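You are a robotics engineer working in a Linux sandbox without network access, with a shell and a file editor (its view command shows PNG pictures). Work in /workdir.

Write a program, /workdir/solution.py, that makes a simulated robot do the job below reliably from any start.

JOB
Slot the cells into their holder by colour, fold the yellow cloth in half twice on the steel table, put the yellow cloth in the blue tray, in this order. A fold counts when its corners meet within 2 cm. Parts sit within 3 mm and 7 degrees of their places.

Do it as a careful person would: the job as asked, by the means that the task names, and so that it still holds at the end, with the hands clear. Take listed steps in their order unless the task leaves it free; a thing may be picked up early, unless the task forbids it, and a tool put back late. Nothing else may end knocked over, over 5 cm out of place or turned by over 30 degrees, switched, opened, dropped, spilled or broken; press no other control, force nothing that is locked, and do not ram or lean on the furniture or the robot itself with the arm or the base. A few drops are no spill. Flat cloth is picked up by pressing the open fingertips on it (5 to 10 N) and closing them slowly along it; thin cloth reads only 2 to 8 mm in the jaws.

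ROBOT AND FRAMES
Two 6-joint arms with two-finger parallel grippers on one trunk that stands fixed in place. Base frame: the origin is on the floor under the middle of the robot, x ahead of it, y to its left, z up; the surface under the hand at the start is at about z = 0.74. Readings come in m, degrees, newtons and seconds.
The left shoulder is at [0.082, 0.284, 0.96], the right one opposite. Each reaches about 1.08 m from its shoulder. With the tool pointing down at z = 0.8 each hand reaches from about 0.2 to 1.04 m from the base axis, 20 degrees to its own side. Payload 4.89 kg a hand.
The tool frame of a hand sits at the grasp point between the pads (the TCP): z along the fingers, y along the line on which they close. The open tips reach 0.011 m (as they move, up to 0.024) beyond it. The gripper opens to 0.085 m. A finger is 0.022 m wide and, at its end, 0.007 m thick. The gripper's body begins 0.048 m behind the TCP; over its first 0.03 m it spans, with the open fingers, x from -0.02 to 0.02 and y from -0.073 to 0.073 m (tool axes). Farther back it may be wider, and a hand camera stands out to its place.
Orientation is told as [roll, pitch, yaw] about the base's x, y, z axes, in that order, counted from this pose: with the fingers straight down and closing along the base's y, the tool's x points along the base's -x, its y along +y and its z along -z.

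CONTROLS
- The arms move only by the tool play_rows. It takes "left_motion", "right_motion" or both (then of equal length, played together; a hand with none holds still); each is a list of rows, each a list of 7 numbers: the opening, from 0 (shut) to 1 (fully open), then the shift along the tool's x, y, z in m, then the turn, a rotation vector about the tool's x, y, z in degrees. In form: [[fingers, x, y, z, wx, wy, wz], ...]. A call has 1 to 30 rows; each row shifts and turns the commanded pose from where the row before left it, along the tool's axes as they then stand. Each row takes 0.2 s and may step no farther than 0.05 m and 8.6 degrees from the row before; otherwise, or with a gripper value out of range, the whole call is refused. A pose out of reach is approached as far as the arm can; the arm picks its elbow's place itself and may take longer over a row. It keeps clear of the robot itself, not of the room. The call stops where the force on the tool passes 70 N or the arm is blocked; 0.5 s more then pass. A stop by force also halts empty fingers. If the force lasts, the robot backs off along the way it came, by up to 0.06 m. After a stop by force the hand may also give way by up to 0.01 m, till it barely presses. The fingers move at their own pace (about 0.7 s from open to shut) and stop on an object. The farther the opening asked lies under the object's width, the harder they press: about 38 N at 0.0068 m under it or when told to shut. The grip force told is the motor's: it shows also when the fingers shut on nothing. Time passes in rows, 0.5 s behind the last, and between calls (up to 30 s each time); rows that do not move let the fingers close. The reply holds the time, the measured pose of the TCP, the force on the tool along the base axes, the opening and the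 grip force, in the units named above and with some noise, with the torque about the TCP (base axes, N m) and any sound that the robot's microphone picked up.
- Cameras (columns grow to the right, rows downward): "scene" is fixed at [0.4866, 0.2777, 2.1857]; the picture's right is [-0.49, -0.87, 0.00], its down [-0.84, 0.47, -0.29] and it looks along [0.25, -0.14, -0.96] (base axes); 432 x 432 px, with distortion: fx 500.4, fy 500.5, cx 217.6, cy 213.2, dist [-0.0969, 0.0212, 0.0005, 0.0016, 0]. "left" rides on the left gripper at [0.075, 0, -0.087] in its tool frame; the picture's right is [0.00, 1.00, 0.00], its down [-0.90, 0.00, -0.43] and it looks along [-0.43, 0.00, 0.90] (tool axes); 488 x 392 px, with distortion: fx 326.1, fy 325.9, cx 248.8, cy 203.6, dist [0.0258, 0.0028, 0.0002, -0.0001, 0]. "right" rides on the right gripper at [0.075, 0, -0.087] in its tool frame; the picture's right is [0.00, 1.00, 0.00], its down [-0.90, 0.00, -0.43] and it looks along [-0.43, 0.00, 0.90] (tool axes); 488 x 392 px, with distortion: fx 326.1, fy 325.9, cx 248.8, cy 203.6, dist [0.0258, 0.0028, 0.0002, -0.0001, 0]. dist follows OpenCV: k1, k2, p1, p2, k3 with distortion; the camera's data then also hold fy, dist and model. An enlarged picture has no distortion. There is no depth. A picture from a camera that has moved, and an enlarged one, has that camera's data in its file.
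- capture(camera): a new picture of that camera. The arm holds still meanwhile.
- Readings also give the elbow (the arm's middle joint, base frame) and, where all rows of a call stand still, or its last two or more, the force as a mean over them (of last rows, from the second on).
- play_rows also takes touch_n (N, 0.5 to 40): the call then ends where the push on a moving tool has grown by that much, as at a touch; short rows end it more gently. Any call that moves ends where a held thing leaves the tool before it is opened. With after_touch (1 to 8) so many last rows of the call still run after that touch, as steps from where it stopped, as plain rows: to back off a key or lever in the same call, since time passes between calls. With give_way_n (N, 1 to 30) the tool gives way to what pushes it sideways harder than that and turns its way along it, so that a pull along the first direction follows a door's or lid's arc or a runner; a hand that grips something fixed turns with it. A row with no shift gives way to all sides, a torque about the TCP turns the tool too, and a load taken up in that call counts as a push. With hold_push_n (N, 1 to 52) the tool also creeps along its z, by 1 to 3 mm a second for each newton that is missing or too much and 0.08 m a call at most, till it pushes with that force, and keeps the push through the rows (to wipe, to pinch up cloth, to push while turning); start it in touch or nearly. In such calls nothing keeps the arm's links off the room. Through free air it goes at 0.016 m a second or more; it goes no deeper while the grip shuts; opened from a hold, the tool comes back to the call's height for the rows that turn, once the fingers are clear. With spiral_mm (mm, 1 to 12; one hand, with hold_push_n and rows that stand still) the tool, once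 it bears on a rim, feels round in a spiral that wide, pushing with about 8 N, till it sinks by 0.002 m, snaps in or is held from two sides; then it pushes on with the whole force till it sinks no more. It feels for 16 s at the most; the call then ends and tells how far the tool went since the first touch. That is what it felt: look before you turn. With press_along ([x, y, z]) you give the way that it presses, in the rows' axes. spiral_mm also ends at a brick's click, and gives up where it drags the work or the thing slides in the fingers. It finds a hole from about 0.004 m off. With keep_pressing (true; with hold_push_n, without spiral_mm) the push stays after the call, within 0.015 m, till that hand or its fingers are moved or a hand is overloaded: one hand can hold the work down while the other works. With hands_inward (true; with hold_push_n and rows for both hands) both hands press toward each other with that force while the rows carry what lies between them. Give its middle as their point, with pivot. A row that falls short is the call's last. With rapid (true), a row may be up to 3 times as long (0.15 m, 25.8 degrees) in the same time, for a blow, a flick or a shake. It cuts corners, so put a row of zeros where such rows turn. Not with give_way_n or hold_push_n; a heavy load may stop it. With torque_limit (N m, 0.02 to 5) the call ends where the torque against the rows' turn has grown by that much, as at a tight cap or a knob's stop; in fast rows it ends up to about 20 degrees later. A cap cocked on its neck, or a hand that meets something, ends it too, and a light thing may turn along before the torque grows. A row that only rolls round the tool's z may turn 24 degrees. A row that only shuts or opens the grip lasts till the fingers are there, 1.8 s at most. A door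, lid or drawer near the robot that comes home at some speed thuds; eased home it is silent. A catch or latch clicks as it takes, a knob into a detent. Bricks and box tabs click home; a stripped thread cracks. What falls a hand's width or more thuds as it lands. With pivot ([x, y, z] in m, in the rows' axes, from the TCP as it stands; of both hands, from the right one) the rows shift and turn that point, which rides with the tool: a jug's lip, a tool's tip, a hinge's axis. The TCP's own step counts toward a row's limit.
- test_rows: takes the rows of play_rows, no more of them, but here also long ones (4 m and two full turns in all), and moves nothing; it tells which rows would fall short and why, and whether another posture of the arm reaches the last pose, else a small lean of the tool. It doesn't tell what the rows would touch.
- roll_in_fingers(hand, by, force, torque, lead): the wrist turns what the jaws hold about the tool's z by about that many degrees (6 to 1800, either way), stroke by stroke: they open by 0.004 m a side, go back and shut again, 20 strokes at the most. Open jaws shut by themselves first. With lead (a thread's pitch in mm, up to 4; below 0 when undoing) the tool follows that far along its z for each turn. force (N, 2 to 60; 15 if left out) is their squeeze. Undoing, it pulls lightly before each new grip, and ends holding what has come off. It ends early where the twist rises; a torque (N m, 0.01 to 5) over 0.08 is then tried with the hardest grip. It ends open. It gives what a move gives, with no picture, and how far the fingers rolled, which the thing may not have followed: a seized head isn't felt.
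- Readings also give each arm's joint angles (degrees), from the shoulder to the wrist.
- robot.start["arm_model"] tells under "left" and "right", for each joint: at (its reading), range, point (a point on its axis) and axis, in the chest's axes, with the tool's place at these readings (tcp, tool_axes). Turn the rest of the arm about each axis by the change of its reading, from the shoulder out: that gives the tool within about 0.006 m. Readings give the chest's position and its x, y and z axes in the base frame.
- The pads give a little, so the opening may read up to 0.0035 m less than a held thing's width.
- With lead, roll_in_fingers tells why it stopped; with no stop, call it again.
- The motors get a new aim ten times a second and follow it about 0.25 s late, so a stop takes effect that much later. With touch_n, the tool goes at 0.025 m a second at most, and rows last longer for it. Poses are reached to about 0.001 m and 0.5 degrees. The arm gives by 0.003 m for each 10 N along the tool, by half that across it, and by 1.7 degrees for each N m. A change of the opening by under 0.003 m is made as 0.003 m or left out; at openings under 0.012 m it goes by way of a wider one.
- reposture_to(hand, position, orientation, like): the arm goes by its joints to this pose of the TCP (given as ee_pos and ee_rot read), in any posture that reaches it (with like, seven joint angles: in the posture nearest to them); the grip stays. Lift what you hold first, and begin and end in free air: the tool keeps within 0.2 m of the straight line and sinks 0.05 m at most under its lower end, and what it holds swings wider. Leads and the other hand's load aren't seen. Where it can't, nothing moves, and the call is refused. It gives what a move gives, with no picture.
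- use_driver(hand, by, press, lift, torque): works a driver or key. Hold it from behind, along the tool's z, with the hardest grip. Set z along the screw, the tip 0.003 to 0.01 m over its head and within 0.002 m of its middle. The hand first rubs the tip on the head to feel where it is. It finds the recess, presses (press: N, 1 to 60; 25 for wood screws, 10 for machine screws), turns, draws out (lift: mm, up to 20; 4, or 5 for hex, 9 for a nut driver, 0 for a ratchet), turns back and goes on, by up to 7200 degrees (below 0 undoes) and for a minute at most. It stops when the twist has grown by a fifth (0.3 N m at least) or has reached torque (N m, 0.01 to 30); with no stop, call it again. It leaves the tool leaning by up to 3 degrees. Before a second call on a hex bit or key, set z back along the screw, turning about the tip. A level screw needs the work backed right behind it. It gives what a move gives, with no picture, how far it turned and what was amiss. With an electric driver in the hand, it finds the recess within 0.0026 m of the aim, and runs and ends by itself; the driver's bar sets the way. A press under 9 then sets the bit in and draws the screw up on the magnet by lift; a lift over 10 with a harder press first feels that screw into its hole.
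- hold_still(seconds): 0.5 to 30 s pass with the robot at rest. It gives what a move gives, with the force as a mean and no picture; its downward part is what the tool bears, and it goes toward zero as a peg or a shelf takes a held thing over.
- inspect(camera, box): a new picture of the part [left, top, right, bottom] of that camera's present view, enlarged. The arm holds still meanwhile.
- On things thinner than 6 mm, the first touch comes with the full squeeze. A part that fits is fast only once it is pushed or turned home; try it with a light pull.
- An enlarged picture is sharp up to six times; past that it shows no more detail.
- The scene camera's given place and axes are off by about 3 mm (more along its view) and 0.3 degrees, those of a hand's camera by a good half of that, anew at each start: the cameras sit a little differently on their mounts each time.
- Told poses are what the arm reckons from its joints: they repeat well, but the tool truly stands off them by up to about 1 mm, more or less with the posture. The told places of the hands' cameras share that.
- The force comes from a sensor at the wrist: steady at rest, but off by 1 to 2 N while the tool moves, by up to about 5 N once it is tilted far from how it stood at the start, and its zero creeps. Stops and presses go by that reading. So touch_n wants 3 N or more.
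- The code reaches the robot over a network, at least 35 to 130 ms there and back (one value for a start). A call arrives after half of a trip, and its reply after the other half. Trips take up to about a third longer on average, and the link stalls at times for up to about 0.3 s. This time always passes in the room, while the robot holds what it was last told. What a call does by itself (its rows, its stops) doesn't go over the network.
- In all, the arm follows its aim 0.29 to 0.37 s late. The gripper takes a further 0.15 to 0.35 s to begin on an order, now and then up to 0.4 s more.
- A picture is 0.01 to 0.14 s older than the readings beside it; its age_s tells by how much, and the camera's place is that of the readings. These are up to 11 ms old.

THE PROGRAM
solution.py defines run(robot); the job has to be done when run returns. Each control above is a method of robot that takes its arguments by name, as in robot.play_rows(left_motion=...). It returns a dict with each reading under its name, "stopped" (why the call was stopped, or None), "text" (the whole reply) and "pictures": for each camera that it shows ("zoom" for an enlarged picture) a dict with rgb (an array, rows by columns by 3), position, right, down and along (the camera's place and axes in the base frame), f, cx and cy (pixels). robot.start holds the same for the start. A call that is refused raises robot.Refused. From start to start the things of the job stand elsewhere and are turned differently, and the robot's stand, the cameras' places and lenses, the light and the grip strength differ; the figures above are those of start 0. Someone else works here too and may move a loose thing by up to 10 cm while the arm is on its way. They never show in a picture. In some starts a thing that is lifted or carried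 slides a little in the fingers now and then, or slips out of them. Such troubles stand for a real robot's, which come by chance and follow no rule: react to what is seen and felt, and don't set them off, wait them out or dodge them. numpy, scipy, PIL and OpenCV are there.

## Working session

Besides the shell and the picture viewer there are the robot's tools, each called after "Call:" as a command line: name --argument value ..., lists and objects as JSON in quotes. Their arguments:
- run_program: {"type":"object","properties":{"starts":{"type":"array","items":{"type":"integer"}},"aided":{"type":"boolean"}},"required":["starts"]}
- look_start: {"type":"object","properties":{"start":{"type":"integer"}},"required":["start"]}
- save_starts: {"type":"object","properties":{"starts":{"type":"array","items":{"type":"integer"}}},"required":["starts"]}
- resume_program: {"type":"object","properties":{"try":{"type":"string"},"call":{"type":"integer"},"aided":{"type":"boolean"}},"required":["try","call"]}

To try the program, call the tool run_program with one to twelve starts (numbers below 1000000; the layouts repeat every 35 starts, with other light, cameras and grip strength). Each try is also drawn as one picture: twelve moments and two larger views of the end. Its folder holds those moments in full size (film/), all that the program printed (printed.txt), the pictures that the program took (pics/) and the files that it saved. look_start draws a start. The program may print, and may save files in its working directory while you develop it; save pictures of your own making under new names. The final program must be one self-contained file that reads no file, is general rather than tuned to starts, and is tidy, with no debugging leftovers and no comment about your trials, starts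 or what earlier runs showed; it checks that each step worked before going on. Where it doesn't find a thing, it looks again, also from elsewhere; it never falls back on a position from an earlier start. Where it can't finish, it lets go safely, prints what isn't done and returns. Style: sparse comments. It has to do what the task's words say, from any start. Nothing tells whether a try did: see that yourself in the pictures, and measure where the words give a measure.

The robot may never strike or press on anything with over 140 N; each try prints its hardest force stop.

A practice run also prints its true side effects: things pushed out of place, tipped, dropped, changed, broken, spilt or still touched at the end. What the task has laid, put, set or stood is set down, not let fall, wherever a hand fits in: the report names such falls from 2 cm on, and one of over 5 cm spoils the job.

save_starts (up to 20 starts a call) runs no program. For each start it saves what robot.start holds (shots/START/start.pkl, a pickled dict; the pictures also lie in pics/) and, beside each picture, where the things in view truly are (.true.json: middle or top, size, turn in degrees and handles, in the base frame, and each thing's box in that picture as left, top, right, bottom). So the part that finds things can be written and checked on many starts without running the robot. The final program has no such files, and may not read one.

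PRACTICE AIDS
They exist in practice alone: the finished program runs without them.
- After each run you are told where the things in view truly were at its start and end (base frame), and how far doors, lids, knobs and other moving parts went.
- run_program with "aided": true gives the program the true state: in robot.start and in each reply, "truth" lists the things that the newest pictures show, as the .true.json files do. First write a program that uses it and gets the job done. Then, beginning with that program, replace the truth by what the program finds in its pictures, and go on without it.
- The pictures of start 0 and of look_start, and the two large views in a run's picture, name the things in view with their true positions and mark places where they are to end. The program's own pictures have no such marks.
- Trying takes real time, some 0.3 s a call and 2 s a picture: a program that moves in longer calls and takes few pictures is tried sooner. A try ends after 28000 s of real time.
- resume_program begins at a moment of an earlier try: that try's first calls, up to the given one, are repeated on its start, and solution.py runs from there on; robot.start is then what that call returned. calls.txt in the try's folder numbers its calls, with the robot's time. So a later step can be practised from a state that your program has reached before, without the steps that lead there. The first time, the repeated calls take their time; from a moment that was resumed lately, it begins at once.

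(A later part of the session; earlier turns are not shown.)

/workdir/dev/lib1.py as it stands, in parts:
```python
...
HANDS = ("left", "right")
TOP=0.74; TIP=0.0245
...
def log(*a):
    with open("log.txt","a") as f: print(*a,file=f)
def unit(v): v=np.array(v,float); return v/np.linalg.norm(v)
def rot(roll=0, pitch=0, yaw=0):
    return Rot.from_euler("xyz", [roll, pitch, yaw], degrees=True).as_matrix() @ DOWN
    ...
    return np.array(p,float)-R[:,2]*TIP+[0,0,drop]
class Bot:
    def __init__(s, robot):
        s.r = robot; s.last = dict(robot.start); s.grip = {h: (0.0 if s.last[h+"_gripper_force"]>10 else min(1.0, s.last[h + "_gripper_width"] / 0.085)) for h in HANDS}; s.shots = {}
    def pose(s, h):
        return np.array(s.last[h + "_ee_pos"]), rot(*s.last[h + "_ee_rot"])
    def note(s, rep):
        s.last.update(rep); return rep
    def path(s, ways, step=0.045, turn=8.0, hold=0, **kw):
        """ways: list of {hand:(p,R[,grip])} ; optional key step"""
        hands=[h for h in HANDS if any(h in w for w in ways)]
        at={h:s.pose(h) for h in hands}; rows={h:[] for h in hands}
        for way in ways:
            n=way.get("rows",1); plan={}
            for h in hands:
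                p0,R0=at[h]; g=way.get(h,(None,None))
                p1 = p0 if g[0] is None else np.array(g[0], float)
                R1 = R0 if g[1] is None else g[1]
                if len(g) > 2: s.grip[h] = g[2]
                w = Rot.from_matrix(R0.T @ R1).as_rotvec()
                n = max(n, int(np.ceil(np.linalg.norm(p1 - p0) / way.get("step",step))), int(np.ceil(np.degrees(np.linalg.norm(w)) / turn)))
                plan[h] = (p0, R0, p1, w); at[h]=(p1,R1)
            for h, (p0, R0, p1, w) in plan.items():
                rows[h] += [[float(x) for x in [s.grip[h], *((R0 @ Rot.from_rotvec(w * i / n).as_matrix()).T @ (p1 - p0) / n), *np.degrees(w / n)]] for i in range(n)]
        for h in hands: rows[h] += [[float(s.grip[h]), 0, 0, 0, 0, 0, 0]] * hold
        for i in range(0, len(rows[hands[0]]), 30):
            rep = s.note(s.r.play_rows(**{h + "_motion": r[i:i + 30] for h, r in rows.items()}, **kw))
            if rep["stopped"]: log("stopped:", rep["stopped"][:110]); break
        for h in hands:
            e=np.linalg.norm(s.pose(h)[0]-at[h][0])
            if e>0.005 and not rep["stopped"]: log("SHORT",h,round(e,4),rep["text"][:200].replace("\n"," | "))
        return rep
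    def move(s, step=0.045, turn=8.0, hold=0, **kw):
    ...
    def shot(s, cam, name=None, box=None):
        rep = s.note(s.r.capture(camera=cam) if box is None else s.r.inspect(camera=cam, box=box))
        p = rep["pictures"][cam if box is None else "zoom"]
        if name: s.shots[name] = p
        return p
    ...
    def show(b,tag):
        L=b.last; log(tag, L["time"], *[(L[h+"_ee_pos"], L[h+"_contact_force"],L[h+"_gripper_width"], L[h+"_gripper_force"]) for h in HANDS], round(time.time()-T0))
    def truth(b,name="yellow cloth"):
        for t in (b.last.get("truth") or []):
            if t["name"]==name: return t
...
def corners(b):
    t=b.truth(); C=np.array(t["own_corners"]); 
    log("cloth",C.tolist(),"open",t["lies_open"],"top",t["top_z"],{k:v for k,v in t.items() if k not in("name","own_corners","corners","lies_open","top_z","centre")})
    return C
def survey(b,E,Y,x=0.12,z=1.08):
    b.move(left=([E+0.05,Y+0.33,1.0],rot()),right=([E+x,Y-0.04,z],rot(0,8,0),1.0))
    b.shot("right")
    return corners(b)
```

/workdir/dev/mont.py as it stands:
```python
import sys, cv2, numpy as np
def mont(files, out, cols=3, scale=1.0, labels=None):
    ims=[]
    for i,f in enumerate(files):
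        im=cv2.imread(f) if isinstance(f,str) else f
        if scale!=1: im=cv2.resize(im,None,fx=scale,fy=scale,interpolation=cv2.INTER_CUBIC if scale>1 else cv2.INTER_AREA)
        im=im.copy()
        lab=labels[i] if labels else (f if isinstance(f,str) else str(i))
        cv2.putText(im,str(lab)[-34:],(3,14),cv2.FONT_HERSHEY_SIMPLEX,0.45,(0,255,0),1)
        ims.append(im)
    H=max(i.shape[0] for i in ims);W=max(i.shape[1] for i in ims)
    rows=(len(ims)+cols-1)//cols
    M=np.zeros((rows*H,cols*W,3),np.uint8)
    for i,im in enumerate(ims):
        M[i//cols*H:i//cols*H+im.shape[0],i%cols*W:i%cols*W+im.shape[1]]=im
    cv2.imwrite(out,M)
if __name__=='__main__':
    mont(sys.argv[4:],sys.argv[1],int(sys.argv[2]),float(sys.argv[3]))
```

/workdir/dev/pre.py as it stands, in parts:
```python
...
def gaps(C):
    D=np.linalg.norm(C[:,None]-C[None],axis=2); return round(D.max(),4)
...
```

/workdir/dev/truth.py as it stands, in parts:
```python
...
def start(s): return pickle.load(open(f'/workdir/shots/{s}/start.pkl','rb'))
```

View /workdir/view/a.png

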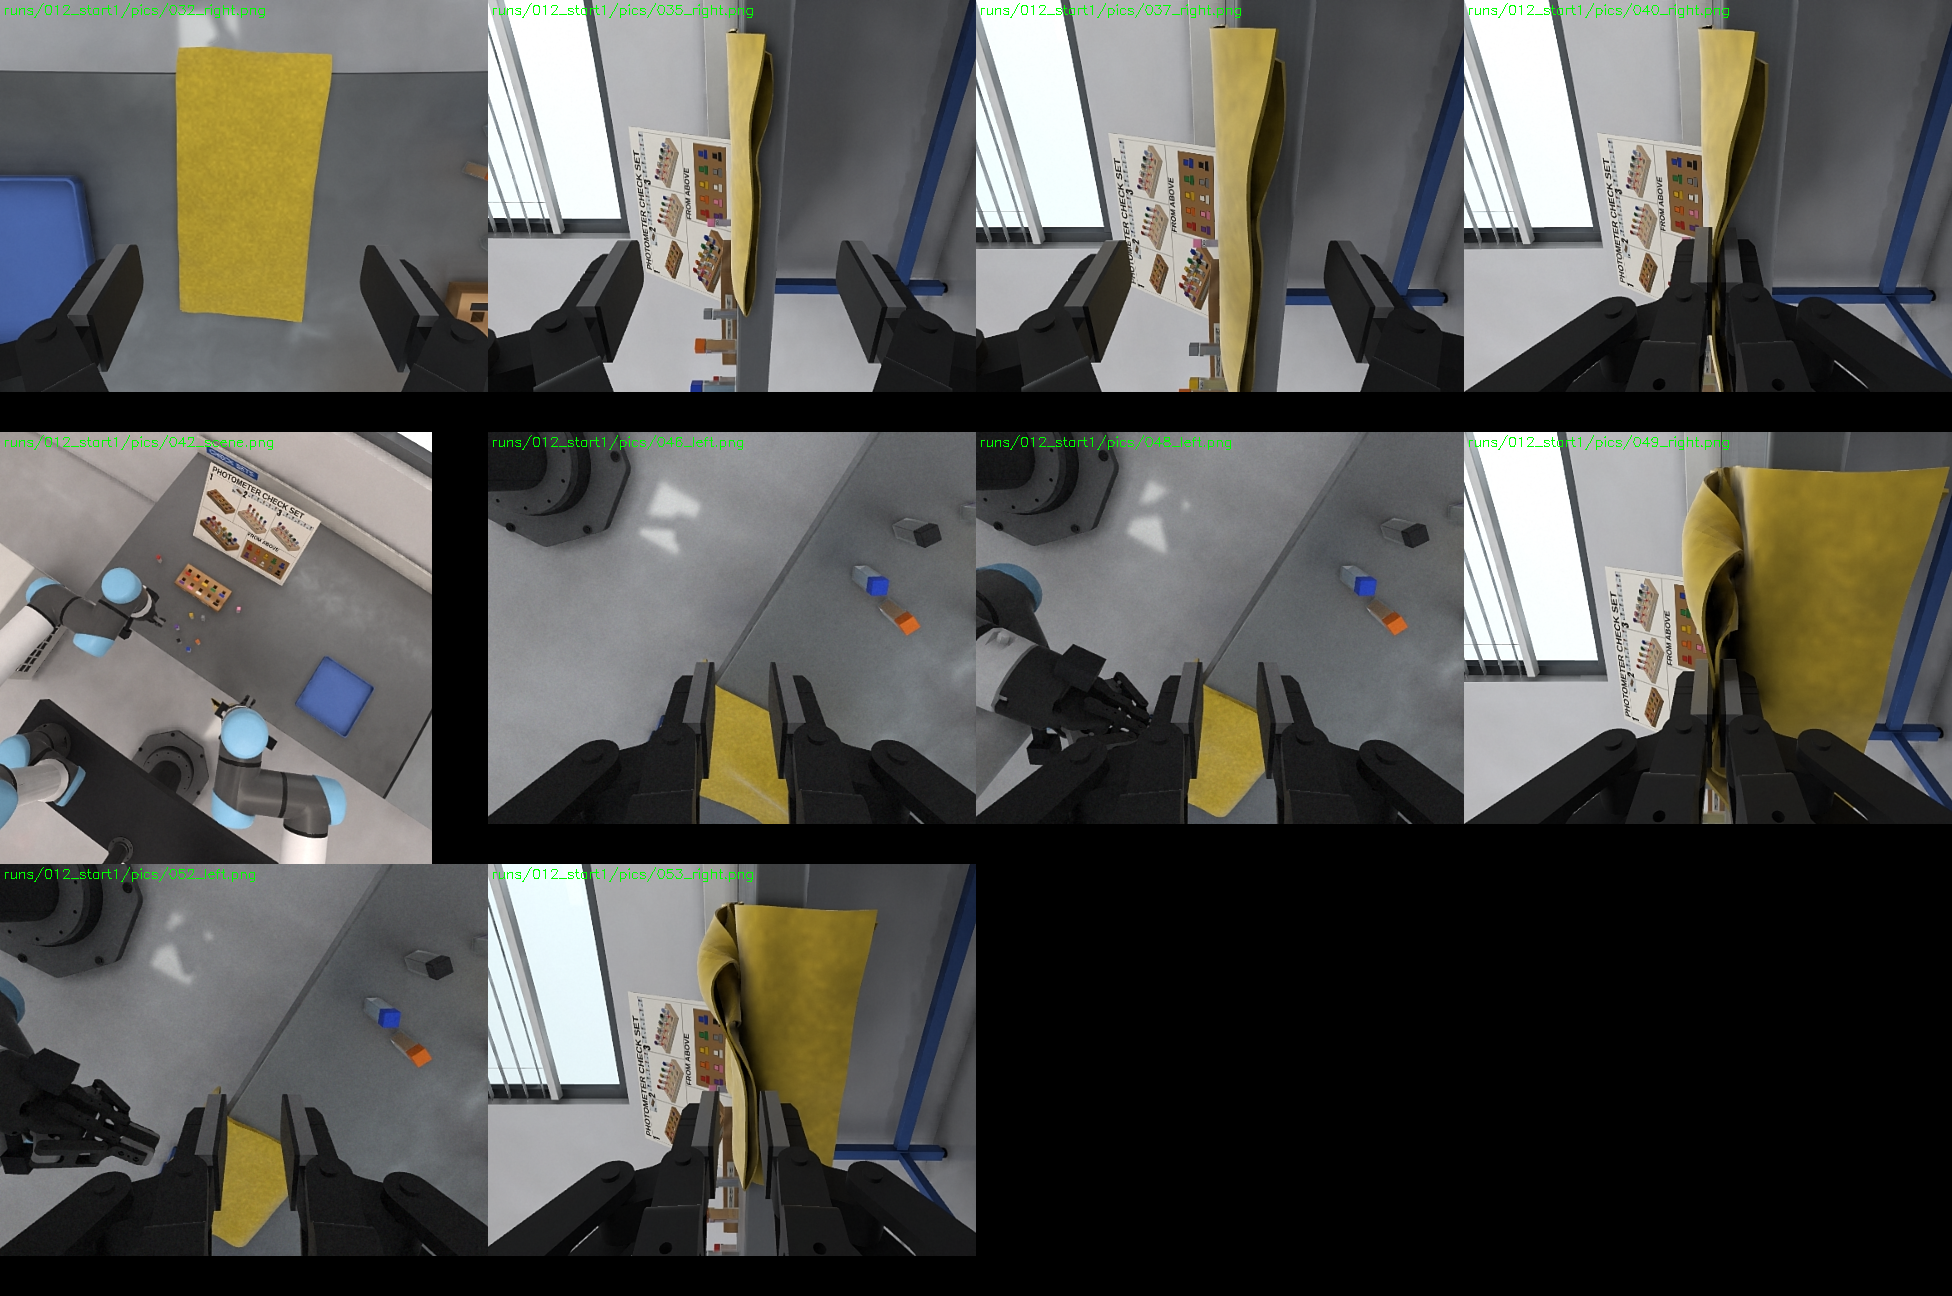

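```bash
cd /workdir; cat > dev/pre2.py <<'EOF'
SIDE={"left":1,"right":-1}
def front(h,toe,dip,yaw=0):
    """jaws closing up and down, toed in by toe, then dipped about the base y"""
    s=SIDE[h]
    R=Rot.from_euler("yzyz",[-90,-s*toe,dip,yaw],degrees=True).as_matrix()
    return R@rot(0,0,-90*s)
def tip(p,R): return np.array(p,float)-R[:,2]*TIP
def slide(b,c,yaw,c2,yaw2,h="right",press=4,w=1.0):
    R=rot(0,0,yaw)
    b.path([{h:([*c,0.81],R,w)},{h:([*c,TOP+0.011+0.006],R),"step":0.02}])
    b.path([{h:(None,None),"rows":3}],hold_push_n=press)
    z=b.pose(h)[0][2]
    b.path([{h:([*c2,z],rot(0,0,yaw2))}],turn=5,step=0.015,hold_push_n=press); b.show("slid")
    b.path([{h:([*c2,0.80],None),"step":0.03}])
EOF
cat > dev/e10.py <<'EOF'
def run(robot):
    b = Bot(robot)
    tray=b.truth("cel tray")["top"]; E=tray[0]-0.21; Y=tray[1]+0.34; y=Y-0.04
    C=corners(b)[:,:2]
    mid=C.mean(0); v=unit(C[0]+C[3]-C[1]-C[2]); u=np.array([v[1],-v[0]]); yaw=np.degrees(np.arctan2(u[1],u[0]))
    slide(b,mid+u*0.079,yaw,[E+0.1575-0.042,y],90)
    C=survey(b,E,Y,0.08,1.0); print("turned",(C-[E,y,0]).round(3).tolist())
    yr=(C[0,1]+C[3,1])/2; yc=yr+0.079; d=0.079-0.022
    def at(x,z,dip,g=None,**k):
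        return {**{h:(tip([E+x,yc+SIDE[h]*d,TOP+z],front(h,20,dip)),front(h,20,dip))+(() if g is None else (g,)) for h in HANDS},**k}
    b.path([dict(right=([E-0.05,yc-0.15,0.95],rot(0,0,90),0.9),left=([E-0.05,yc+0.15,0.95],rot(0,0,-90),0.9)),at(-0.08,0.05,0),at(-0.06,0,0),at(-0.016,0.0,0,step=0.02)]); b.shot("right")
    b.path([at(-0.016,0,0,g) for g in (0.7,0.5,0.35,0.2,0,0)]); b.show("clamped"); b.shot("right"); b.shot("left")
    b.path([at(0.0,0.06,30),at(0.03,0.2,70),at(0.0,0.31,90),at(-0.05,0.31,90)],step=0.03); b.show("hang"); b.shot("scene"); corners(b)
    b.path([at(-0.05,0.2,90),at(0.1,0.13,80),at(0.285,0.05,65)],step=0.025); b.show("drag")
    b.shot("scene"); C=corners(b); print("dragged",(C-[E,yc,0]).round(3).tolist())
    b.path([at(0.19,0.10,55),at(0.11,0.06,35),at(0.04,0.015,20)],step=0.02); b.show("back"); b.shot("left"); b.shot("right"); corners(b)
    b.path([at(0.04,0.015,20,0.2,rows=3),at(-0.01,0.03,20,step=0.015),at(-0.06,0.1,30)])
    b.path([dict(right=([E-0.02,yc-0.15,0.95],rot(0,0,90),1.0),left=([E-0.02,yc+0.2,0.95],rot(0,0,-90),1.0))])
    C=survey(b,E,Y,0.05,0.93); print("gap2",gaps(C),(C-[E,yc,0]).round(3).tolist())
    K=C[:,:2].mean(0); c=K+0.079
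    slide(b,c,0,[E-0.055+0.1117,y],-45)
    C=survey(b,E,Y,0.0,0.93); print("slid",gaps(C),(C-[E,y,0]).round(3).tolist())
    yc=C[:,1].mean()
    def one(p,dip,yaw=0,g=None,**k):
        R=front("right",0,dip,yaw); return dict(right=(tip(p,R),R)+(() if g is None else (g,)),**k)
    p=[E-0.014,yc,TOP+0.002]
    b.path([dict(right=([E-0.05,yc,0.95],rot(0,0,90),0.9)),one([E-0.1,yc,0.79],0),one([E-0.08,yc,0.74],0),one(p,0,step=0.02)]); b.shot("right")
    b.path([one(p,0,0,g) for g in (0.7,0.5,0.35,0.2,0,0)]); b.show("clamped"); b.shot("right")
    b.path([one([E,yc,TOP+0.06],30),one([E+0.03,yc,TOP+0.17],70),one([E+0.05,yc,TOP+0.24],90)],step=0.025); b.show("hang"); b.shot("scene"); corners(b)
    T=np.array([tray[0],tray[1],0.744]); e=unit([1,1,0]); up=np.array([0,0,1])
    b.path([one(T+e*0.09+up*0.24,90,45),one(T+e*0.085+up*0.185,90,45)],step=0.03)
    b.path([one(T+e*0.04+up*0.135,80,45),one(T-e*0.02+up*0.07,65,45),one(T-e*0.07+up*0.02,50,45)],step=0.015); b.show("laid"); b.shot("scene"); corners(b)
    q=T-e*0.07+up*0.02
    b.path([one(q,50,45,0.2,rows=3),one(q-e*0.035+up*0.035,50,45,step=0.015),one(q-e*0.04+up*0.1,60,45),dict(right=([T[0]-0.05,T[1],0.96],rot(),1))])
    b.shot("right"); C=corners(b); print("gap3",gaps(C),(C-T).round(3).tolist())
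EOF
cat dev/lib1.py dev/pre.py dev/pre2.py dev/e10.py > solution.py; python3 -c "
exec(open('solution.py').read())
for h in HANDS: print(front(h,20,0).T, front(h,20,90).T)"
```

```text
Traceback (most recent call last):
  File "<string>", line 3, in <module>
    for h in HANDS: print(front(h,20,0).T, front(h,20,90).T)
                          ~~~~~^^^^^^^^
  File "<string>", line 128, in front
  File "scipy/spatial/transform/_rotation.pyx", line 1413, in scipy.spatial.transform._rotation.Rotation.from_euler
ValueError: Expected axis specification to be a non-empty string of upto 3 characters, got yzyz
```

Call:
resume_program --try "011_start1" --call 17 --aided true

```text
start 1: the program crashed; ended at 50 s after 0 calls; force stops 0; side effects: none; picture: runs/013_start1/film.png
truly, at the start (base frame, m): red reference cell middle [0.859, 0.511, 0.764], turned 95.0 degrees; orange reference cell middle [0.67, 0.192, 0.764], turned 160.0 degrees; yellow reference cell middle [0.74, 0.27, 0.764], turned -51.0 degrees; green reference cell middle [0.722, 0.491, 0.764], turned -72.0 degrees; blue reference cell middle [0.627, 0.205, 0.764], turned 122.0 degrees; purple reference cell middle [0.672, 0.29, 0.764], turned 136.0 degrees; pink reference cell middle [0.86, 0.135, 0.764], turned -57.0 degrees; white reference cell middle [0.689, 0.461, 0.764], turned 90.0 degrees; black reference cell middle [0.633, 0.253, 0.764], turned 58.0 degrees; yellow cloth middle [0.759, -0.023, 0.758], its own corners [[0.753, 0.042, 0.742], [0.835, -0.063, 0.741], [0.778, -0.127, 0.741], [0.608, 0.02, 0.741]], 31% lying open; steel table top [0.974, -0.01, 0.74], turned -90.0 degrees; cel tray top [0.79, -0.35, 0.744], turned -90.0 degrees; wooden cell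 holder middle [0.86, 0.3, 0.753], turned -90.0 degrees; blue tray middle [0.79, -0.35, 0.751], turned -90.0 degrees
truly, at the end (base frame, m): red reference cell middle [0.859, 0.511, 0.764], turned 95.0 degrees; orange reference cell middle [0.67, 0.192, 0.764], turned 160.0 degrees; yellow reference cell middle [0.74, 0.27, 0.764], turned -51.0 degrees; green reference cell middle [0.722, 0.491, 0.764], turned -72.0 degrees; blue reference cell middle [0.627, 0.205, 0.764], turned 122.0 degrees; purple reference cell middle [0.672, 0.29, 0.764], turned 136.0 degrees; pink reference cell middle [0.86, 0.135, 0.764], turned -57.0 degrees; white reference cell middle [0.689, 0.461, 0.764], turned 90.0 degrees; grey reference cell middle [0.757, 0.228, 0.764], turned -155.0 degrees; black reference cell middle [0.633, 0.253, 0.764], turned 58.0 degrees; yellow cloth middle [0.682, -0.052, 0.742], its own corners [[0.609, 0.108, 0.743], [0.608, -0.208, 0.741], [0.611, -0.211, 0.741], [0.614, 0.104, 0.742]], 52% lying open; steel table top [0.974, -0.01, 0.74], turned -90.0 degrees; wooden cell holder middle [0.86, 0.3, 0.753], turned -90.0 degrees; blue tray middle [0.79, -0.35, 0.751], turned -90.0 degrees
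Traceback (most recent call last):
  File "solution.py", line 140, in run
    tray=b.truth("cel tray")["top"]; E=tray[0]-0.21; Y=tray[1]+0.34; y=Y-0.04
         ~~~~~~~~~~~~~~~~~~~^^^^^^^
TypeError: 'NoneType' object is not subscriptable
```

```bash
cd /workdir; python3 - <<'EOF'
s=open('dev/pre2.py').read()
s=s.replace('R=Rot.from_euler("yzyz",[-90,-s*toe,dip,yaw],degrees=True).as_matrix()','R=(Rot.from_euler("yz",[dip,yaw],degrees=True)*Rot.from_euler("yz",[-90,-s*toe],degrees=True)).as_matrix()')
s+='''
def layout(b):
    if b.truth("blue tray") is None or b.truth() is None: b.shot("right")
    if b.truth("blue tray") is None: b.shot("scene")
    tray=b.truth("blue tray")["centre"]; E=tray[0]-0.21; Y=tray[1]+0.34
    return tray,E,Y,Y-0.04
'''
open('dev/pre2.py','w').write(s)
s=open('dev/e10.py').read()
s=s.replace('tray=b.truth("cel tray")["top"]; E=tray[0]-0.21; Y=tray[1]+0.34; y=Y-0.04','tray,E,Y,y=layout(b)')
open('dev/e10.py','w').write(s)
EOF
cat dev/lib1.py dev/pre.py dev/pre2.py dev/e10.py > solution.py; python3 -c "
exec(open('solution.py').read())
for h in HANDS: print(front(h,20,0).T, front(h,20,90).T)"
```

```text
[[ 0.342   0.9397 -0.    ]
 [ 0.      0.      1.    ]
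 [ 0.9397 -0.342  -0.    ]] [[-0.      0.9397 -0.342 ]
 [ 1.      0.     -0.    ]
 [-0.     -0.342  -0.9397]]
[[ 0.342  -0.9397 -0.    ]
 [-0.      0.     -1.    ]
 [ 0.9397  0.342  -0.    ]] [[-0.     -0.9397 -0.342 ]
 [-1.      0.      0.    ]
 [-0.      0.342  -0.9397]]
```

Call:
resume_program --try "011_start1" --call 17 --aided true

```text
start 1: the program ran to its end; ended at 126 s after 39 calls; force stops 0; side effects: cel cloth on the floor; picture: runs/014_start1/film.png
truly, at the start (base frame, m): red reference cell middle [0.859, 0.511, 0.764], turned 95.0 degrees; orange reference cell middle [0.67, 0.192, 0.764], turned 160.0 degrees; yellow reference cell middle [0.74, 0.27, 0.764], turned -51.0 degrees; green reference cell middle [0.722, 0.491, 0.764], turned -72.0 degrees; blue reference cell middle [0.627, 0.205, 0.764], turned 122.0 degrees; purple reference cell middle [0.672, 0.29, 0.764], turned 136.0 degrees; pink reference cell middle [0.86, 0.135, 0.764], turned -57.0 degrees; white reference cell middle [0.689, 0.461, 0.764], turned 90.0 degrees; black reference cell middle [0.633, 0.253, 0.764], turned 58.0 degrees; yellow cloth middle [0.759, -0.023, 0.758], its own corners [[0.753, 0.042, 0.742], [0.835, -0.063, 0.741], [0.778, -0.127, 0.741], [0.608, 0.02, 0.741]], 31% lying open; steel table top [0.974, -0.01, 0.74], turned -90.0 degrees; cel tray top [0.79, -0.35, 0.744], turned -90.0 degrees; wooden cell holder middle [0.86, 0.3, 0.753], turned -90.0 degrees; blue tray middle [0.79, -0.35, 0.751], turned -90.0 degrees
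truly, at the end (base frame, m): red reference cell middle [0.859, 0.511, 0.764], turned 95.0 degrees; pink reference cell middle [0.86, 0.135, 0.764], turned -57.0 degrees; yellow cloth middle [0.568, -0.014, 0.012], its own corners [[0.579, -0.127, 0.003], [0.461, 0.048, 0.009], [0.582, 0.124, 0.01], [0.593, -0.164, 0.004]], 33% lying open; steel table top [0.974, -0.01, 0.74], turned -90.0 degrees; cel tray top [0.79, -0.35, 0.744], turned -90.0 degrees; blue tray middle [0.79, -0.35, 0.751], turned -90.0 degrees; wooden cell holder middle [0.86, 0.3, 0.753], turned -90.0 degrees
turned [[-0.031, -0.076, 0.714], [0.265, -0.09, 0.741], [0.268, -0.088, 0.741], [-0.016, -0.068, 0.712]]
dragged [[-0.031, -0.083, 0.714], [0.265, -0.097, 0.741], [0.268, -0.095, 0.741], [-0.016, -0.075, 0.712]]
gap2 0.2811 [[-0.025, -0.084, 0.694], [0.248, -0.096, 0.741], [0.252, -0.093, 0.741], [-0.01, -0.075, 0.697]]
slid 0.2883 [[-0.001, -0.077, 0.003], [-0.119, 0.098, 0.009], [0.002, 0.174, 0.01], [0.013, -0.114, 0.004]]
gap3 0.2883 [[-0.211, 0.223, -0.741], [-0.329, 0.398, -0.735], [-0.208, 0.474, -0.734], [-0.197, 0.186, -0.74]]
```

```bash
cd /workdir; cut -c1-250 runs/014_start1/log.txt | head -12; python3 dev/mont.py view/a.png 4 0.8 $(ls runs/014_start1/pics/*.png | tail -n +6 | head -4)
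```

```text
cloth [[0.609, 0.108, 0.743], [0.608, -0.208, 0.741], [0.611, -0.211, 0.741], [0.614, 0.104, 0.742]] open 0.52 top 0.75 {}
slid 57.6 ([0.63, 0.319, 1.0], [0.1, -0.2, -0.7], 0.0216, 0.0) ([0.6957, -0.0499, 0.7526], [-0.7, -0.3, 3.7], 0.0851, 0.7) 35
cloth [[0.549, -0.126, 0.714], [0.845, -0.14, 0.741], [0.848, -0.138, 0.741], [0.564, -0.118, 0.712]] open 0.48 top 0.748 {}
SHORT left 0.0887 time: 67.1 | left_ee_pos: [0.4797, 0.0303, 0.8037] | left_ee_rot: [82.5, -1.0, -108.8] | left_contact_force: [1.6, -0.4, 2.7] | left_ft_torque: [0.09, 0.34, 0.01] | left_gripper_width: 0.0764 | left_gripper_force
SHORT right 0.0965 time: 67.1 | left_ee_pos: [0.4797, 0.0303, 0.8037] | left_ee_rot: [82.5, -1.0, -108.8] | left_contact_force: [1.6, -0.4, 2.7] | left_ft_torque: [0.09, 0.34, 0.01] | left_gripper_width: 0.0764 | left_gripper_force
SHORT left 0.0578 time: 68.9 | left_ee_pos: [0.5018, 0.0257, 0.7823] | left_ee_rot: [84.6, -0.8, -108.8] | left_contact_force: [1.1, -0.9, 3.0] | left_ft_torque: [0.1, 0.37, 0.08] | left_gripper_width: 0.0596 | left_gripper_force:
SHORT right 0.093 time: 68.9 | left_ee_pos: [0.5018, 0.0257, 0.7823] | left_ee_rot: [84.6, -0.8, -108.8] | left_contact_force: [1.1, -0.9, 3.0] | left_ft_torque: [0.1, 0.37, 0.08] | left_gripper_width: 0.0596 | left_gripper_force:
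clamped 68.9 ([0.5018, 0.0257, 0.7823], [1.1, -0.9, 3.0], 0.0596, 0.1) ([0.4898, -0.1204, 0.8167], [-2.5, 0.6, 3.7], 0.0599, 0.0) 59
hang 72.9 ([0.5259, 0.0244, 1.0731], [1.5, 0.2, -1.3], 0.0, 18.0) ([0.529, -0.109, 1.0733], [-1.8, 0.5, -0.2], 0.0, 17.0) 69
cloth [[0.549, -0.126, 0.714], [0.845, -0.14, 0.741], [0.848, -0.138, 0.741], [0.564, -0.118, 0.712]] open 0.48 top 0.748 {}
drag 77.7 ([0.8548, 0.024, 0.8104], [0.5, -0.4, -0.6], 0.0, 18.0) ([0.8546, -0.1082, 0.81], [-2.5, 0.4, 1.7], 0.0, 17.2) 77
cloth [[0.549, -0.126, 0.714], [0.845, -0.14, 0.741], [0.848, -0.138, 0.741], [0.564, -0.118, 0.712]] open 0.48 top 0.748 {}
```

View /workdir/view/a.png

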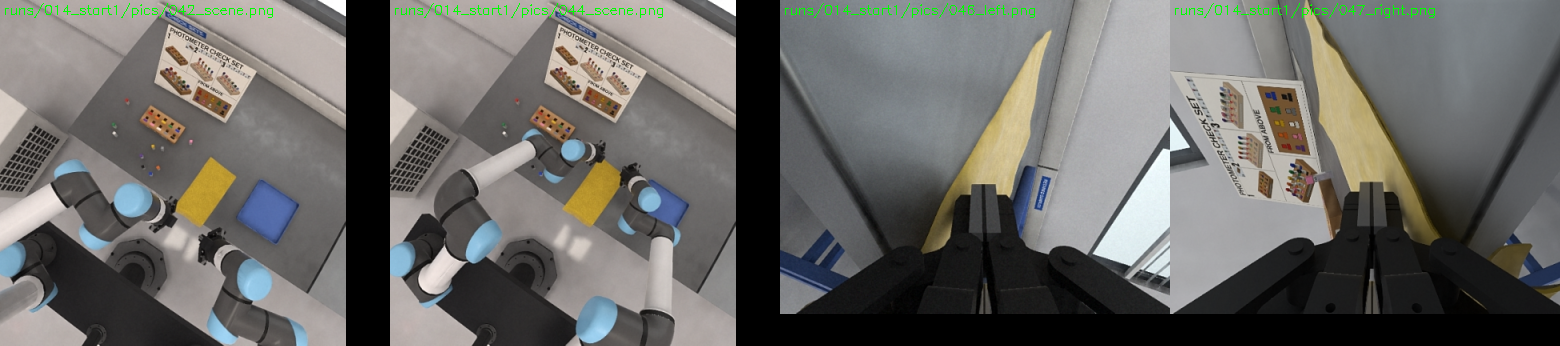

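```bash
cd /workdir; python3 - <<'EOF'
s=open('dev/lib1.py').read()
s=s.replace('''            if e>0.005 and not rep["stopped"]: log("SHORT",h,round(e,4),rep["text"][:200].replace("\\n"," | "))''','''            if e>0.008 and not rep["stopped"] and "hold_push_n" not in kw:
                log("SHORT",h,round(e,4),remark(rep),rep["left_joint angles"],rep["right_joint angles"])
                if s.strict: raise RuntimeError("short "+remark(rep))''')
s=s.replace('class Bot:\n','''def remark(rep):
    return " | ".join(l for l in rep["text"].split("\\n") if not l.startswith(("left_","right_","time","chest","left joints","right joints")))[:400]
class Bot:
    strict=True
''')
open('dev/lib1.py','w').write(s)
EOF
cat > dev/e11.py <<'EOF'
def run(robot):
    b = Bot(robot); b.strict=False
    E=0.58; yc=-0.043; d=0.057
    def at(x,z,dip,toe=20,g=None,**k):
        return {**{h:(tip([E+x,yc+SIDE[h]*d,TOP+z],front(h,toe,dip)),front(h,toe,dip))+(() if g is None else (g,)) for h in HANDS},**k}
    b.path([dict(right=([E-0.05,yc-0.15,0.95],rot(0,0,90),0.9),left=([E-0.05,yc+0.15,0.95],rot(0,0,-90),0.9))])
    for toe in (20,35,45):
      for dip in (0,20):
        for w in (at(-0.03,0.1,dip,toe),at(-0.05,0.0,dip,toe),at(-0.016,0,dip,toe),at(-0.03,0.1,dip,toe)):
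            rep=b.path([w]); log(toe,dip,remark(rep),rep["left_joint angles"],rep["right_joint angles"])
EOF
cat dev/lib1.py dev/pre.py dev/pre2.py dev/e11.py > solution.py; python3 -c "
import pickle; d=pickle.load(open('shots/1/start.pkl','rb')); print(d['arm_model'])"
```

```text
{'left': {'at': [-11.27, 8.66, 0.0, 103.52, 112.25, 90.01, -11.17], 'range': [[-170.0, 170.0], [-95.0, 112.0], [0.0, 0.0], [2.0, 164.0], [-66.0, 273.0], [-170.0, 170.0], [-175.0, 175.0]], 'point': [[0.06, 0.42, 0.0], [0.087, 0.2847, 0.0], [0.087, 0.2847, 0.0], [0.1241, 0.4256, 0.4202], [0.4801, 0.4966, 0.2722], [0.5049, 0.372, 0.2722], [0.6031, 0.3916, 0.1723]], 'axis': [[0.0, 0.0, -1.0], [-0.1954, 0.9807, 0.0], [0.0, 0.0, 0.0], [-0.1954, 0.9807, 0.0], [0.1954, -0.9807, 0.0], [0.9807, 0.1954, 0.0012], [-0.0012, -0.0005, 1.0]], 'slides': [False, False, False, False, False, False, False], 'tcp': [0.6033, 0.3917, 0.0303], 'tool_axes': [[-1.0, -0.0017, -0.0012], [-0.0017, 1.0, 0.0005], [0.0012, 0.0005, -1.0]]}, 'right': {'at': [10.38, 13.75, 0.0, 86.66, 100.43, 90.03, 10.33], 'range': [[-170.0, 170.0], [-95.0, 112.0], [0.0, 0.0], [2.0, 164.0], [-66.0, 273.0], [-170.0, 170.0], [-175.0, 175.0]], 'point': [[0.06, -0.42, 0.0], [0.0351, -0.2843, 0.0], [0.0351, -0.2843, 0.0], [0.1581, -0.3949, 0.4128], [0.5374, -0.3254, 0.342], [0.5145, -0.2005, 0.342], [0.6129, -0.1825, 0.242]], 'axis': [[0.0, 0.0, 1.0], [-0.1802, 0.9836, 0.0], [0.0, 0.0, 0.0], [-0.1802, 0.9836, 0.0], [0.1802, -0.9836, 0.0], [-0.9836, -0.1802, -0.0003], [0.0004, -0.0005, -1.0]], 'slides': [False, False, False, False, False, False, False], 'tcp': [0.6129, -0.1826, 0.1], 'tool_axes': [[-1.0, -0.0009, -0.0004], [-0.0009, 1.0, -0.0005], [0.0004, -0.0005, -1.0]]}}
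```

Call:
resume_program --try "011_start1" --call 17

```text
start 1: the program ran to its end; ended at 81 s after 25 calls; force stops 0; side effects: none; picture: runs/015_start1/film.png
truly, at the start (base frame, m): red reference cell middle [0.859, 0.511, 0.764], turned 95.0 degrees; orange reference cell middle [0.67, 0.192, 0.764], turned 160.0 degrees; yellow reference cell middle [0.74, 0.27, 0.764], turned -51.0 degrees; green reference cell middle [0.722, 0.491, 0.764], turned -72.0 degrees; blue reference cell middle [0.627, 0.205, 0.764], turned 122.0 degrees; purple reference cell middle [0.672, 0.29, 0.764], turned 136.0 degrees; pink reference cell middle [0.86, 0.135, 0.764], turned -57.0 degrees; white reference cell middle [0.689, 0.461, 0.764], turned 90.0 degrees; black reference cell middle [0.633, 0.253, 0.764], turned 58.0 degrees; yellow cloth middle [0.759, -0.023, 0.758], its own corners [[0.753, 0.042, 0.742], [0.835, -0.063, 0.741], [0.778, -0.127, 0.741], [0.608, 0.02, 0.741]], 31% lying open; steel table top [0.974, -0.01, 0.74], turned -90.0 degrees; cel tray top [0.79, -0.35, 0.744], turned -90.0 degrees; wooden cell holder middle [0.86, 0.3, 0.753], turned -90.0 degrees; blue tray middle [0.79, -0.35, 0.751], turned -90.0 degrees
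truly, at the end (base frame, m): red reference cell middle [0.859, 0.511, 0.764], turned 95.0 degrees; orange reference cell middle [0.67, 0.192, 0.764], turned 160.0 degrees; yellow reference cell middle [0.74, 0.27, 0.764], turned -51.0 degrees; green reference cell middle [0.722, 0.491, 0.764], turned -72.0 degrees; blue reference cell middle [0.627, 0.205, 0.764], turned 122.0 degrees; purple reference cell middle [0.672, 0.29, 0.764], turned 136.0 degrees; pink reference cell middle [0.86, 0.135, 0.764], turned -57.0 degrees; white reference cell middle [0.689, 0.461, 0.764], turned 90.0 degrees; grey reference cell middle [0.757, 0.228, 0.764], turned -155.0 degrees; black reference cell middle [0.633, 0.253, 0.764], turned 58.0 degrees; yellow cloth middle [0.682, -0.052, 0.742], its own corners [[0.609, 0.108, 0.743], [0.608, -0.208, 0.741], [0.611, -0.211, 0.741], [0.614, 0.104, 0.742]], 52% lying open; steel table top [0.974, -0.01, 0.74], turned -90.0 degrees; cel tray top [0.79, -0.35, 0.744], turned -90.0 degrees; blue tray middle [0.79, -0.35, 0.751], turned -90.0 degrees; wooden cell holder middle [0.86, 0.3, 0.753], turned -90.0 degrees
```

```bash
cd /workdir; cut -c1-400 runs/015_start1/log.txt
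```

```text
SHORT right 0.0127 right hand out of reach, approached as far as the arm can: row 12 (row 12: joint 4 at its end (1 is at the shoulder); short by 0.011 m and 7.0 degrees) [32.9, 65.9, 0.0, 116.6, 272.3, 102.9, -89.7] [19.9, 59.8, 0.0, 131.6, 272.6, 91.5, -88.5]
20 0 right hand out of reach, approached as far as the arm can: row 12 (row 12: joint 4 at its end (1 is at the shoulder); short by 0.011 m and 7.0 degrees) [32.9, 65.9, 0.0, 116.6, 272.3, 102.9, -89.7] [19.9, 59.8, 0.0, 131.6, 272.6, 91.5, -88.5]
SHORT left 0.0917 left hand out of reach, approached as far as the arm can: row 1 (row 1: joint 4 at its end (1 is at the shoulder); short by 0.024 m and 0.0 degrees) | right hand out of reach, approached as far as the arm can: row 1 (row 1: joint 4 at its end (1 is at the shoulder); short by 0.036 m and 3.0 degrees) [33.2, 67.6, 0.0, 115.5, 273.0, 103.2, -89.8] [19.9, 60.2, 0.0, 131.3, 272.7, 91.
SHORT right 0.1114 left hand out of reach, approached as far as the arm can: row 1 (row 1: joint 4 at its end (1 is at the shoulder); short by 0.024 m and 0.0 degrees) | right hand out of reach, approached as far as the arm can: row 1 (row 1: joint 4 at its end (1 is at the shoulder); short by 0.036 m and 3.0 degrees) [33.2, 67.6, 0.0, 115.5, 273.0, 103.2, -89.8] [19.9, 60.2, 0.0, 131.3, 272.7, 91
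20 0 left hand out of reach, approached as far as the arm can: row 1 (row 1: joint 4 at its end (1 is at the shoulder); short by 0.024 m and 0.0 degrees) | right hand out of reach, approached as far as the arm can: row 1 (row 1: joint 4 at its end (1 is at the shoulder); short by 0.036 m and 3.0 degrees) [33.2, 67.6, 0.0, 115.5, 273.0, 103.2, -89.8] [19.9, 60.2, 0.0, 131.3, 272.7, 91.6, -88.5]
SHORT left 0.0706 left hand out of reach, approached as far as the arm can: row 1 (row 1: joint 4 at its end (1 is at the shoulder); short by 0.011 m and 0.0 degrees) | right hand out of reach, approached as far as the arm can: row 1 (row 1: joint 4 at its end (1 is at the shoulder); short by 0.034 m and 3.0 degrees) [33.3, 70.3, 0.0, 113.2, 273.0, 103.8, -90.0] [20.0, 60.7, 0.0, 130.9, 272.7, 91.
SHORT right 0.1064 left hand out of reach, approached as far as the arm can: row 1 (row 1: joint 4 at its end (1 is at the shoulder); short by 0.011 m and 0.0 degrees) | right hand out of reach, approached as far as the arm can: row 1 (row 1: joint 4 at its end (1 is at the shoulder); short by 0.034 m and 3.0 degrees) [33.3, 70.3, 0.0, 113.2, 273.0, 103.8, -90.0] [20.0, 60.7, 0.0, 130.9, 272.7, 91
20 0 left hand out of reach, approached as far as the arm can: row 1 (row 1: joint 4 at its end (1 is at the shoulder); short by 0.011 m and 0.0 degrees) | right hand out of reach, approached as far as the arm can: row 1 (row 1: joint 4 at its end (1 is at the shoulder); short by 0.034 m and 3.0 degrees) [33.3, 70.3, 0.0, 113.2, 273.0, 103.8, -90.0] [20.0, 60.7, 0.0, 130.9, 272.7, 91.6, -88.5]
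SHORT left 0.0148 right hand out of reach, approached as far as the arm can: row 1 (row 1: joint 4 at its end (1 is at the shoulder); short by 0.004 m and 4.0 degrees) [32.9, 68.0, 0.0, 115.1, 272.5, 102.9, -89.9] [20.2, 60.4, 0.0, 130.8, 272.4, 91.9, -88.4]
SHORT right 0.0084 right hand out of reach, approached as far as the arm can: row 1 (row 1: joint 4 at its end (1 is at the shoulder); short by 0.004 m and 4.0 degrees) [32.9, 68.0, 0.0, 115.1, 272.5, 102.9, -89.9] [20.2, 60.4, 0.0, 130.8, 272.4, 91.9, -88.4]
20 0 right hand out of reach, approached as far as the arm can: row 1 (row 1: joint 4 at its end (1 is at the shoulder); short by 0.004 m and 4.0 degrees) [32.9, 68.0, 0.0, 115.1, 272.5, 102.9, -89.9] [20.2, 60.4, 0.0, 130.8, 272.4, 91.9, -88.4]
20 20  [31.7, 52.1, 0.0, 125.9, 249.2, 100.0, -79.2] [19.1, 52.9, 0.0, 135.1, 259.9, 88.2, -83.7]
20 20  [33.4, 67.7, 0.0, 120.7, 258.9, 101.7, -78.7] [19.9, 70.9, 0.0, 129.5, 271.4, 88.5, -83.3]
20 20  [30.4, 67.5, 0.0, 117.5, 256.0, 98.5, -80.4] [18.3, 69.2, 0.0, 126.0, 266.2, 87.4, -83.7]
20 20  [31.7, 51.9, 0.0, 126.0, 248.9, 100.0, -79.2] [18.9, 52.3, 0.0, 135.6, 258.9, 87.8, -84.1]
35 0 right hand out of reach, approached as far as the arm can: row 3 (row 3: joint 4 at its end (1 is at the shoulder); short by 0.003 m and 6.0 degrees) [24.6, 63.3, 0.0, 122.1, 270.9, 83.3, -88.5] [13.6, 60.4, 0.0, 132.7, 272.9, 76.4, -88.4]
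SHORT left 0.0881 left hand out of reach, approached as far as the arm can: row 1 (row 1: joint 4 at its end (1 is at the shoulder); short by 0.019 m and 1.0 degrees) | right hand out of reach, approached as far as the arm can: row 1 (row 1: joint 4 at its end (1 is at the shoulder); short by 0.035 m and 4.0 degrees) [24.6, 66.1, 0.0, 120.6, 272.9, 82.8, -88.6] [13.6, 60.6, 0.0, 132.6, 273.0, 76.4
SHORT right 0.1061 left hand out of reach, approached as far as the arm can: row 1 (row 1: joint 4 at its end (1 is at the shoulder); short by 0.019 m and 1.0 degrees) | right hand out of reach, approached as far as the arm can: row 1 (row 1: joint 4 at its end (1 is at the shoulder); short by 0.035 m and 4.0 degrees) [24.6, 66.1, 0.0, 120.6, 272.9, 82.8, -88.6] [13.6, 60.6, 0.0, 132.6, 273.0, 76.
35 0 left hand out of reach, approached as far as the arm can: row 1 (row 1: joint 4 at its end (1 is at the shoulder); short by 0.019 m and 1.0 degrees) | right hand out of reach, approached as far as the arm can: row 1 (row 1: joint 4 at its end (1 is at the shoulder); short by 0.035 m and 4.0 degrees) [24.6, 66.1, 0.0, 120.6, 272.9, 82.8, -88.6] [13.6, 60.6, 0.0, 132.6, 273.0, 76.4, -88.3]
SHORT left 0.079 left hand out of reach, approached as far as the arm can: row 1 (row 1: joint 4 at its end (1 is at the shoulder); short by 0.02 m and 2.0 degrees) | right hand out of reach, approached as far as the arm can: row 1 (row 1: joint 4 at its end (1 is at the shoulder); short by 0.033 m and 4.0 degrees) [24.2, 67.3, 0.0, 119.4, 272.9, 82.0, -88.7] [13.7, 60.9, 0.0, 132.1, 272.9, 76.5, 
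SHORT right 0.1029 left hand out of reach, approached as far as the arm can: row 1 (row 1: joint 4 at its end (1 is at the shoulder); short by 0.02 m and 2.0 degrees) | right hand out of reach, approached as far as the arm can: row 1 (row 1: joint 4 at its end (1 is at the shoulder); short by 0.033 m and 4.0 degrees) [24.2, 67.3, 0.0, 119.4, 272.9, 82.0, -88.7] [13.7, 60.9, 0.0, 132.1, 272.9, 76.5
35 0 left hand out of reach, approached as far as the arm can: row 1 (row 1: joint 4 at its end (1 is at the shoulder); short by 0.02 m and 2.0 degrees) | right hand out of reach, approached as far as the arm can: row 1 (row 1: joint 4 at its end (1 is at the shoulder); short by 0.033 m and 4.0 degrees) [24.2, 67.3, 0.0, 119.4, 272.9, 82.0, -88.7] [13.7, 60.9, 0.0, 132.1, 272.9, 76.5, -88.3]
SHORT left 0.0198 left hand out of reach, approached as far as the arm can: row 1 (row 1: joint 4 at its end (1 is at the shoulder); short by 0.008 m and 2.0 degrees) | right hand out of reach, approached as far as the arm can: row 1 (row 1: joint 4 at its end (1 is at the shoulder); short by 0.004 m and 6.0 degrees) [24.2, 67.0, 0.0, 119.6, 272.9, 82.1, -89.1] [13.3, 60.9, 0.0, 132.2, 272.9, 75.5
35 0 left hand out of reach, approached as far as the arm can: row 1 (row 1: joint 4 at its end (1 is at the shoulder); short by 0.008 m and 2.0 degrees) | right hand out of reach, approached as far as the arm can: row 1 (row 1: joint 4 at its end (1 is at the shoulder); short by 0.004 m and 6.0 degrees) [24.2, 67.0, 0.0, 119.6, 272.9, 82.1, -89.1] [13.3, 60.9, 0.0, 132.2, 272.9, 75.5, -88.5]
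35 20  [20.9, 53.9, 0.0, 128.3, 255.3, 74.6, -82.5] [6.5, 55.0, 0.0, 136.4, 262.9, 61.3, -87.4]
SHORT right 0.0127 right hand out of reach, approached as far as the arm can: row 3 (row 3: joint 4 at its end (1 is at the shoulder); short by 0.012 m and 0.0 degrees) [22.1, 70.7, 0.0, 122.6, 266.5, 75.9, -82.6] [6.8, 71.1, 0.0, 130.9, 272.8, 61.2, -87.9]
35 20 right hand out of reach, approached as far as the arm can: row 3 (row 3: joint 4 at its end (1 is at the shoulder); short by 0.012 m and 0.0 degrees) [22.1, 70.7, 0.0, 122.6, 266.5, 75.9, -82.6] [6.8, 71.1, 0.0, 130.9, 272.8, 61.2, -87.9]
35 20  [20.2, 69.8, 0.0, 119.0, 261.8, 74.0, -83.2] [6.1, 71.8, 0.0, 126.1, 269.2, 60.7, -87.3]
35 20  [21.1, 53.8, 0.0, 128.5, 255.3, 75.2, -82.4] [6.7, 54.8, 0.0, 136.5, 262.6, 61.5, -87.5]
45 0 right hand out of reach, approached as far as the arm can: row 2 (row 2: joint 4 at its end (1 is at the shoulder); short by 0.002 m and 5.0 degrees) [17.2, 62.7, 0.0, 123.3, 270.0, 65.9, -88.2] [3.3, 61.3, 0.0, 132.5, 272.7, 53.6, -90.3]
SHORT left 0.0863 left hand out of reach, approached as far as the arm can: row 1 (row 1: joint 4 at its end (1 is at the shoulder); short by 0.016 m and 1.0 degrees) | right hand out of reach, approached as far as the arm can: row 1 (row 1: joint 4 at its end (1 is at the shoulder); short by 0.033 m and 4.0 degrees) [16.7, 66.0, 0.0, 121.6, 272.5, 64.3, -88.9] [3.3, 61.7, 0.0, 132.4, 272.9, 53.6,
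SHORT right 0.104 left hand out of reach, approached as far as the arm can: row 1 (row 1: joint 4 at its end (1 is at the shoulder); short by 0.016 m and 1.0 degrees) | right hand out of reach, approached as far as the arm can: row 1 (row 1: joint 4 at its end (1 is at the shoulder); short by 0.033 m and 4.0 degrees) [16.7, 66.0, 0.0, 121.6, 272.5, 64.3, -88.9] [3.3, 61.7, 0.0, 132.4, 272.9, 53.6,
45 0 left hand out of reach, approached as far as the arm can: row 1 (row 1: joint 4 at its end (1 is at the shoulder); short by 0.016 m and 1.0 degrees) | right hand out of reach, approached as far as the arm can: row 1 (row 1: joint 4 at its end (1 is at the shoulder); short by 0.033 m and 4.0 degrees) [16.7, 66.0, 0.0, 121.6, 272.5, 64.3, -88.9] [3.3, 61.7, 0.0, 132.4, 272.9, 53.6, -90.2]
SHORT left 0.0768 left hand out of reach, approached as far as the arm can: row 1 (row 1: joint 4 at its end (1 is at the shoulder); short by 0.02 m and 2.0 degrees) | right hand out of reach, approached as far as the arm can: row 1 (row 1: joint 4 at its end (1 is at the shoulder); short by 0.03 m and 4.0 degrees) [16.7, 67.3, 0.0, 120.4, 272.5, 64.3, -88.9] [3.1, 62.1, 0.0, 131.7, 272.6, 53.0, -
SHORT right 0.0991 left hand out of reach, approached as far as the arm can: row 1 (row 1: joint 4 at its end (1 is at the shoulder); short by 0.02 m and 2.0 degrees) | right hand out of reach, approached as far as the arm can: row 1 (row 1: joint 4 at its end (1 is at the shoulder); short by 0.03 m and 4.0 degrees) [16.7, 67.3, 0.0, 120.4, 272.5, 64.3, -88.9] [3.1, 62.1, 0.0, 131.7, 272.6, 53.0, 
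45 0 left hand out of reach, approached as far as the arm can: row 1 (row 1: joint 4 at its end (1 is at the shoulder); short by 0.02 m and 2.0 degrees) | right hand out of reach, approached as far as the arm can: row 1 (row 1: joint 4 at its end (1 is at the shoulder); short by 0.03 m and 4.0 degrees) [16.7, 67.3, 0.0, 120.4, 272.5, 64.3, -88.9] [3.1, 62.1, 0.0, 131.7, 272.6, 53.0, -90.9]
SHORT left 0.0211 left hand out of reach, approached as far as the arm can: row 1 (row 1: joint 4 at its end (1 is at the shoulder); short by 0.009 m and 3.0 degrees) | right hand out of reach, approached as far as the arm can: row 1 (row 1: joint 4 at its end (1 is at the shoulder); short by 0.003 m and 5.0 degrees) [16.4, 67.1, 0.0, 120.3, 272.7, 63.6, -89.1] [2.8, 62.4, 0.0, 131.3, 272.9, 52.2,
45 0 left hand out of reach, approached as far as the arm can: row 1 (row 1: joint 4 at its end (1 is at the shoulder); short by 0.009 m and 3.0 degrees) | right hand out of reach, approached as far as the arm can: row 1 (row 1: joint 4 at its end (1 is at the shoulder); short by 0.003 m and 5.0 degrees) [16.4, 67.1, 0.0, 120.3, 272.7, 63.6, -89.1] [2.8, 62.4, 0.0, 131.3, 272.9, 52.2, -90.8]
45 20  [14.2, 55.7, 0.0, 127.8, 257.1, 58.6, -84.7] [-0.1, 56.1, 0.0, 135.1, 261.0, 45.4, -90.3]
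45 20  [15.0, 72.4, 0.0, 121.5, 267.6, 59.2, -84.1] [-0.6, 74.7, 0.0, 128.1, 272.6, 44.3, -90.3]
45 20  [13.7, 71.4, 0.0, 117.6, 262.4, 57.9, -84.6] [-0.4, 72.9, 0.0, 124.0, 266.8, 44.4, -90.1]
45 20  [14.2, 55.5, 0.0, 127.8, 256.7, 58.5, -84.4] [-0.6, 56.4, 0.0, 135.0, 261.1, 44.4, -90.3]
```

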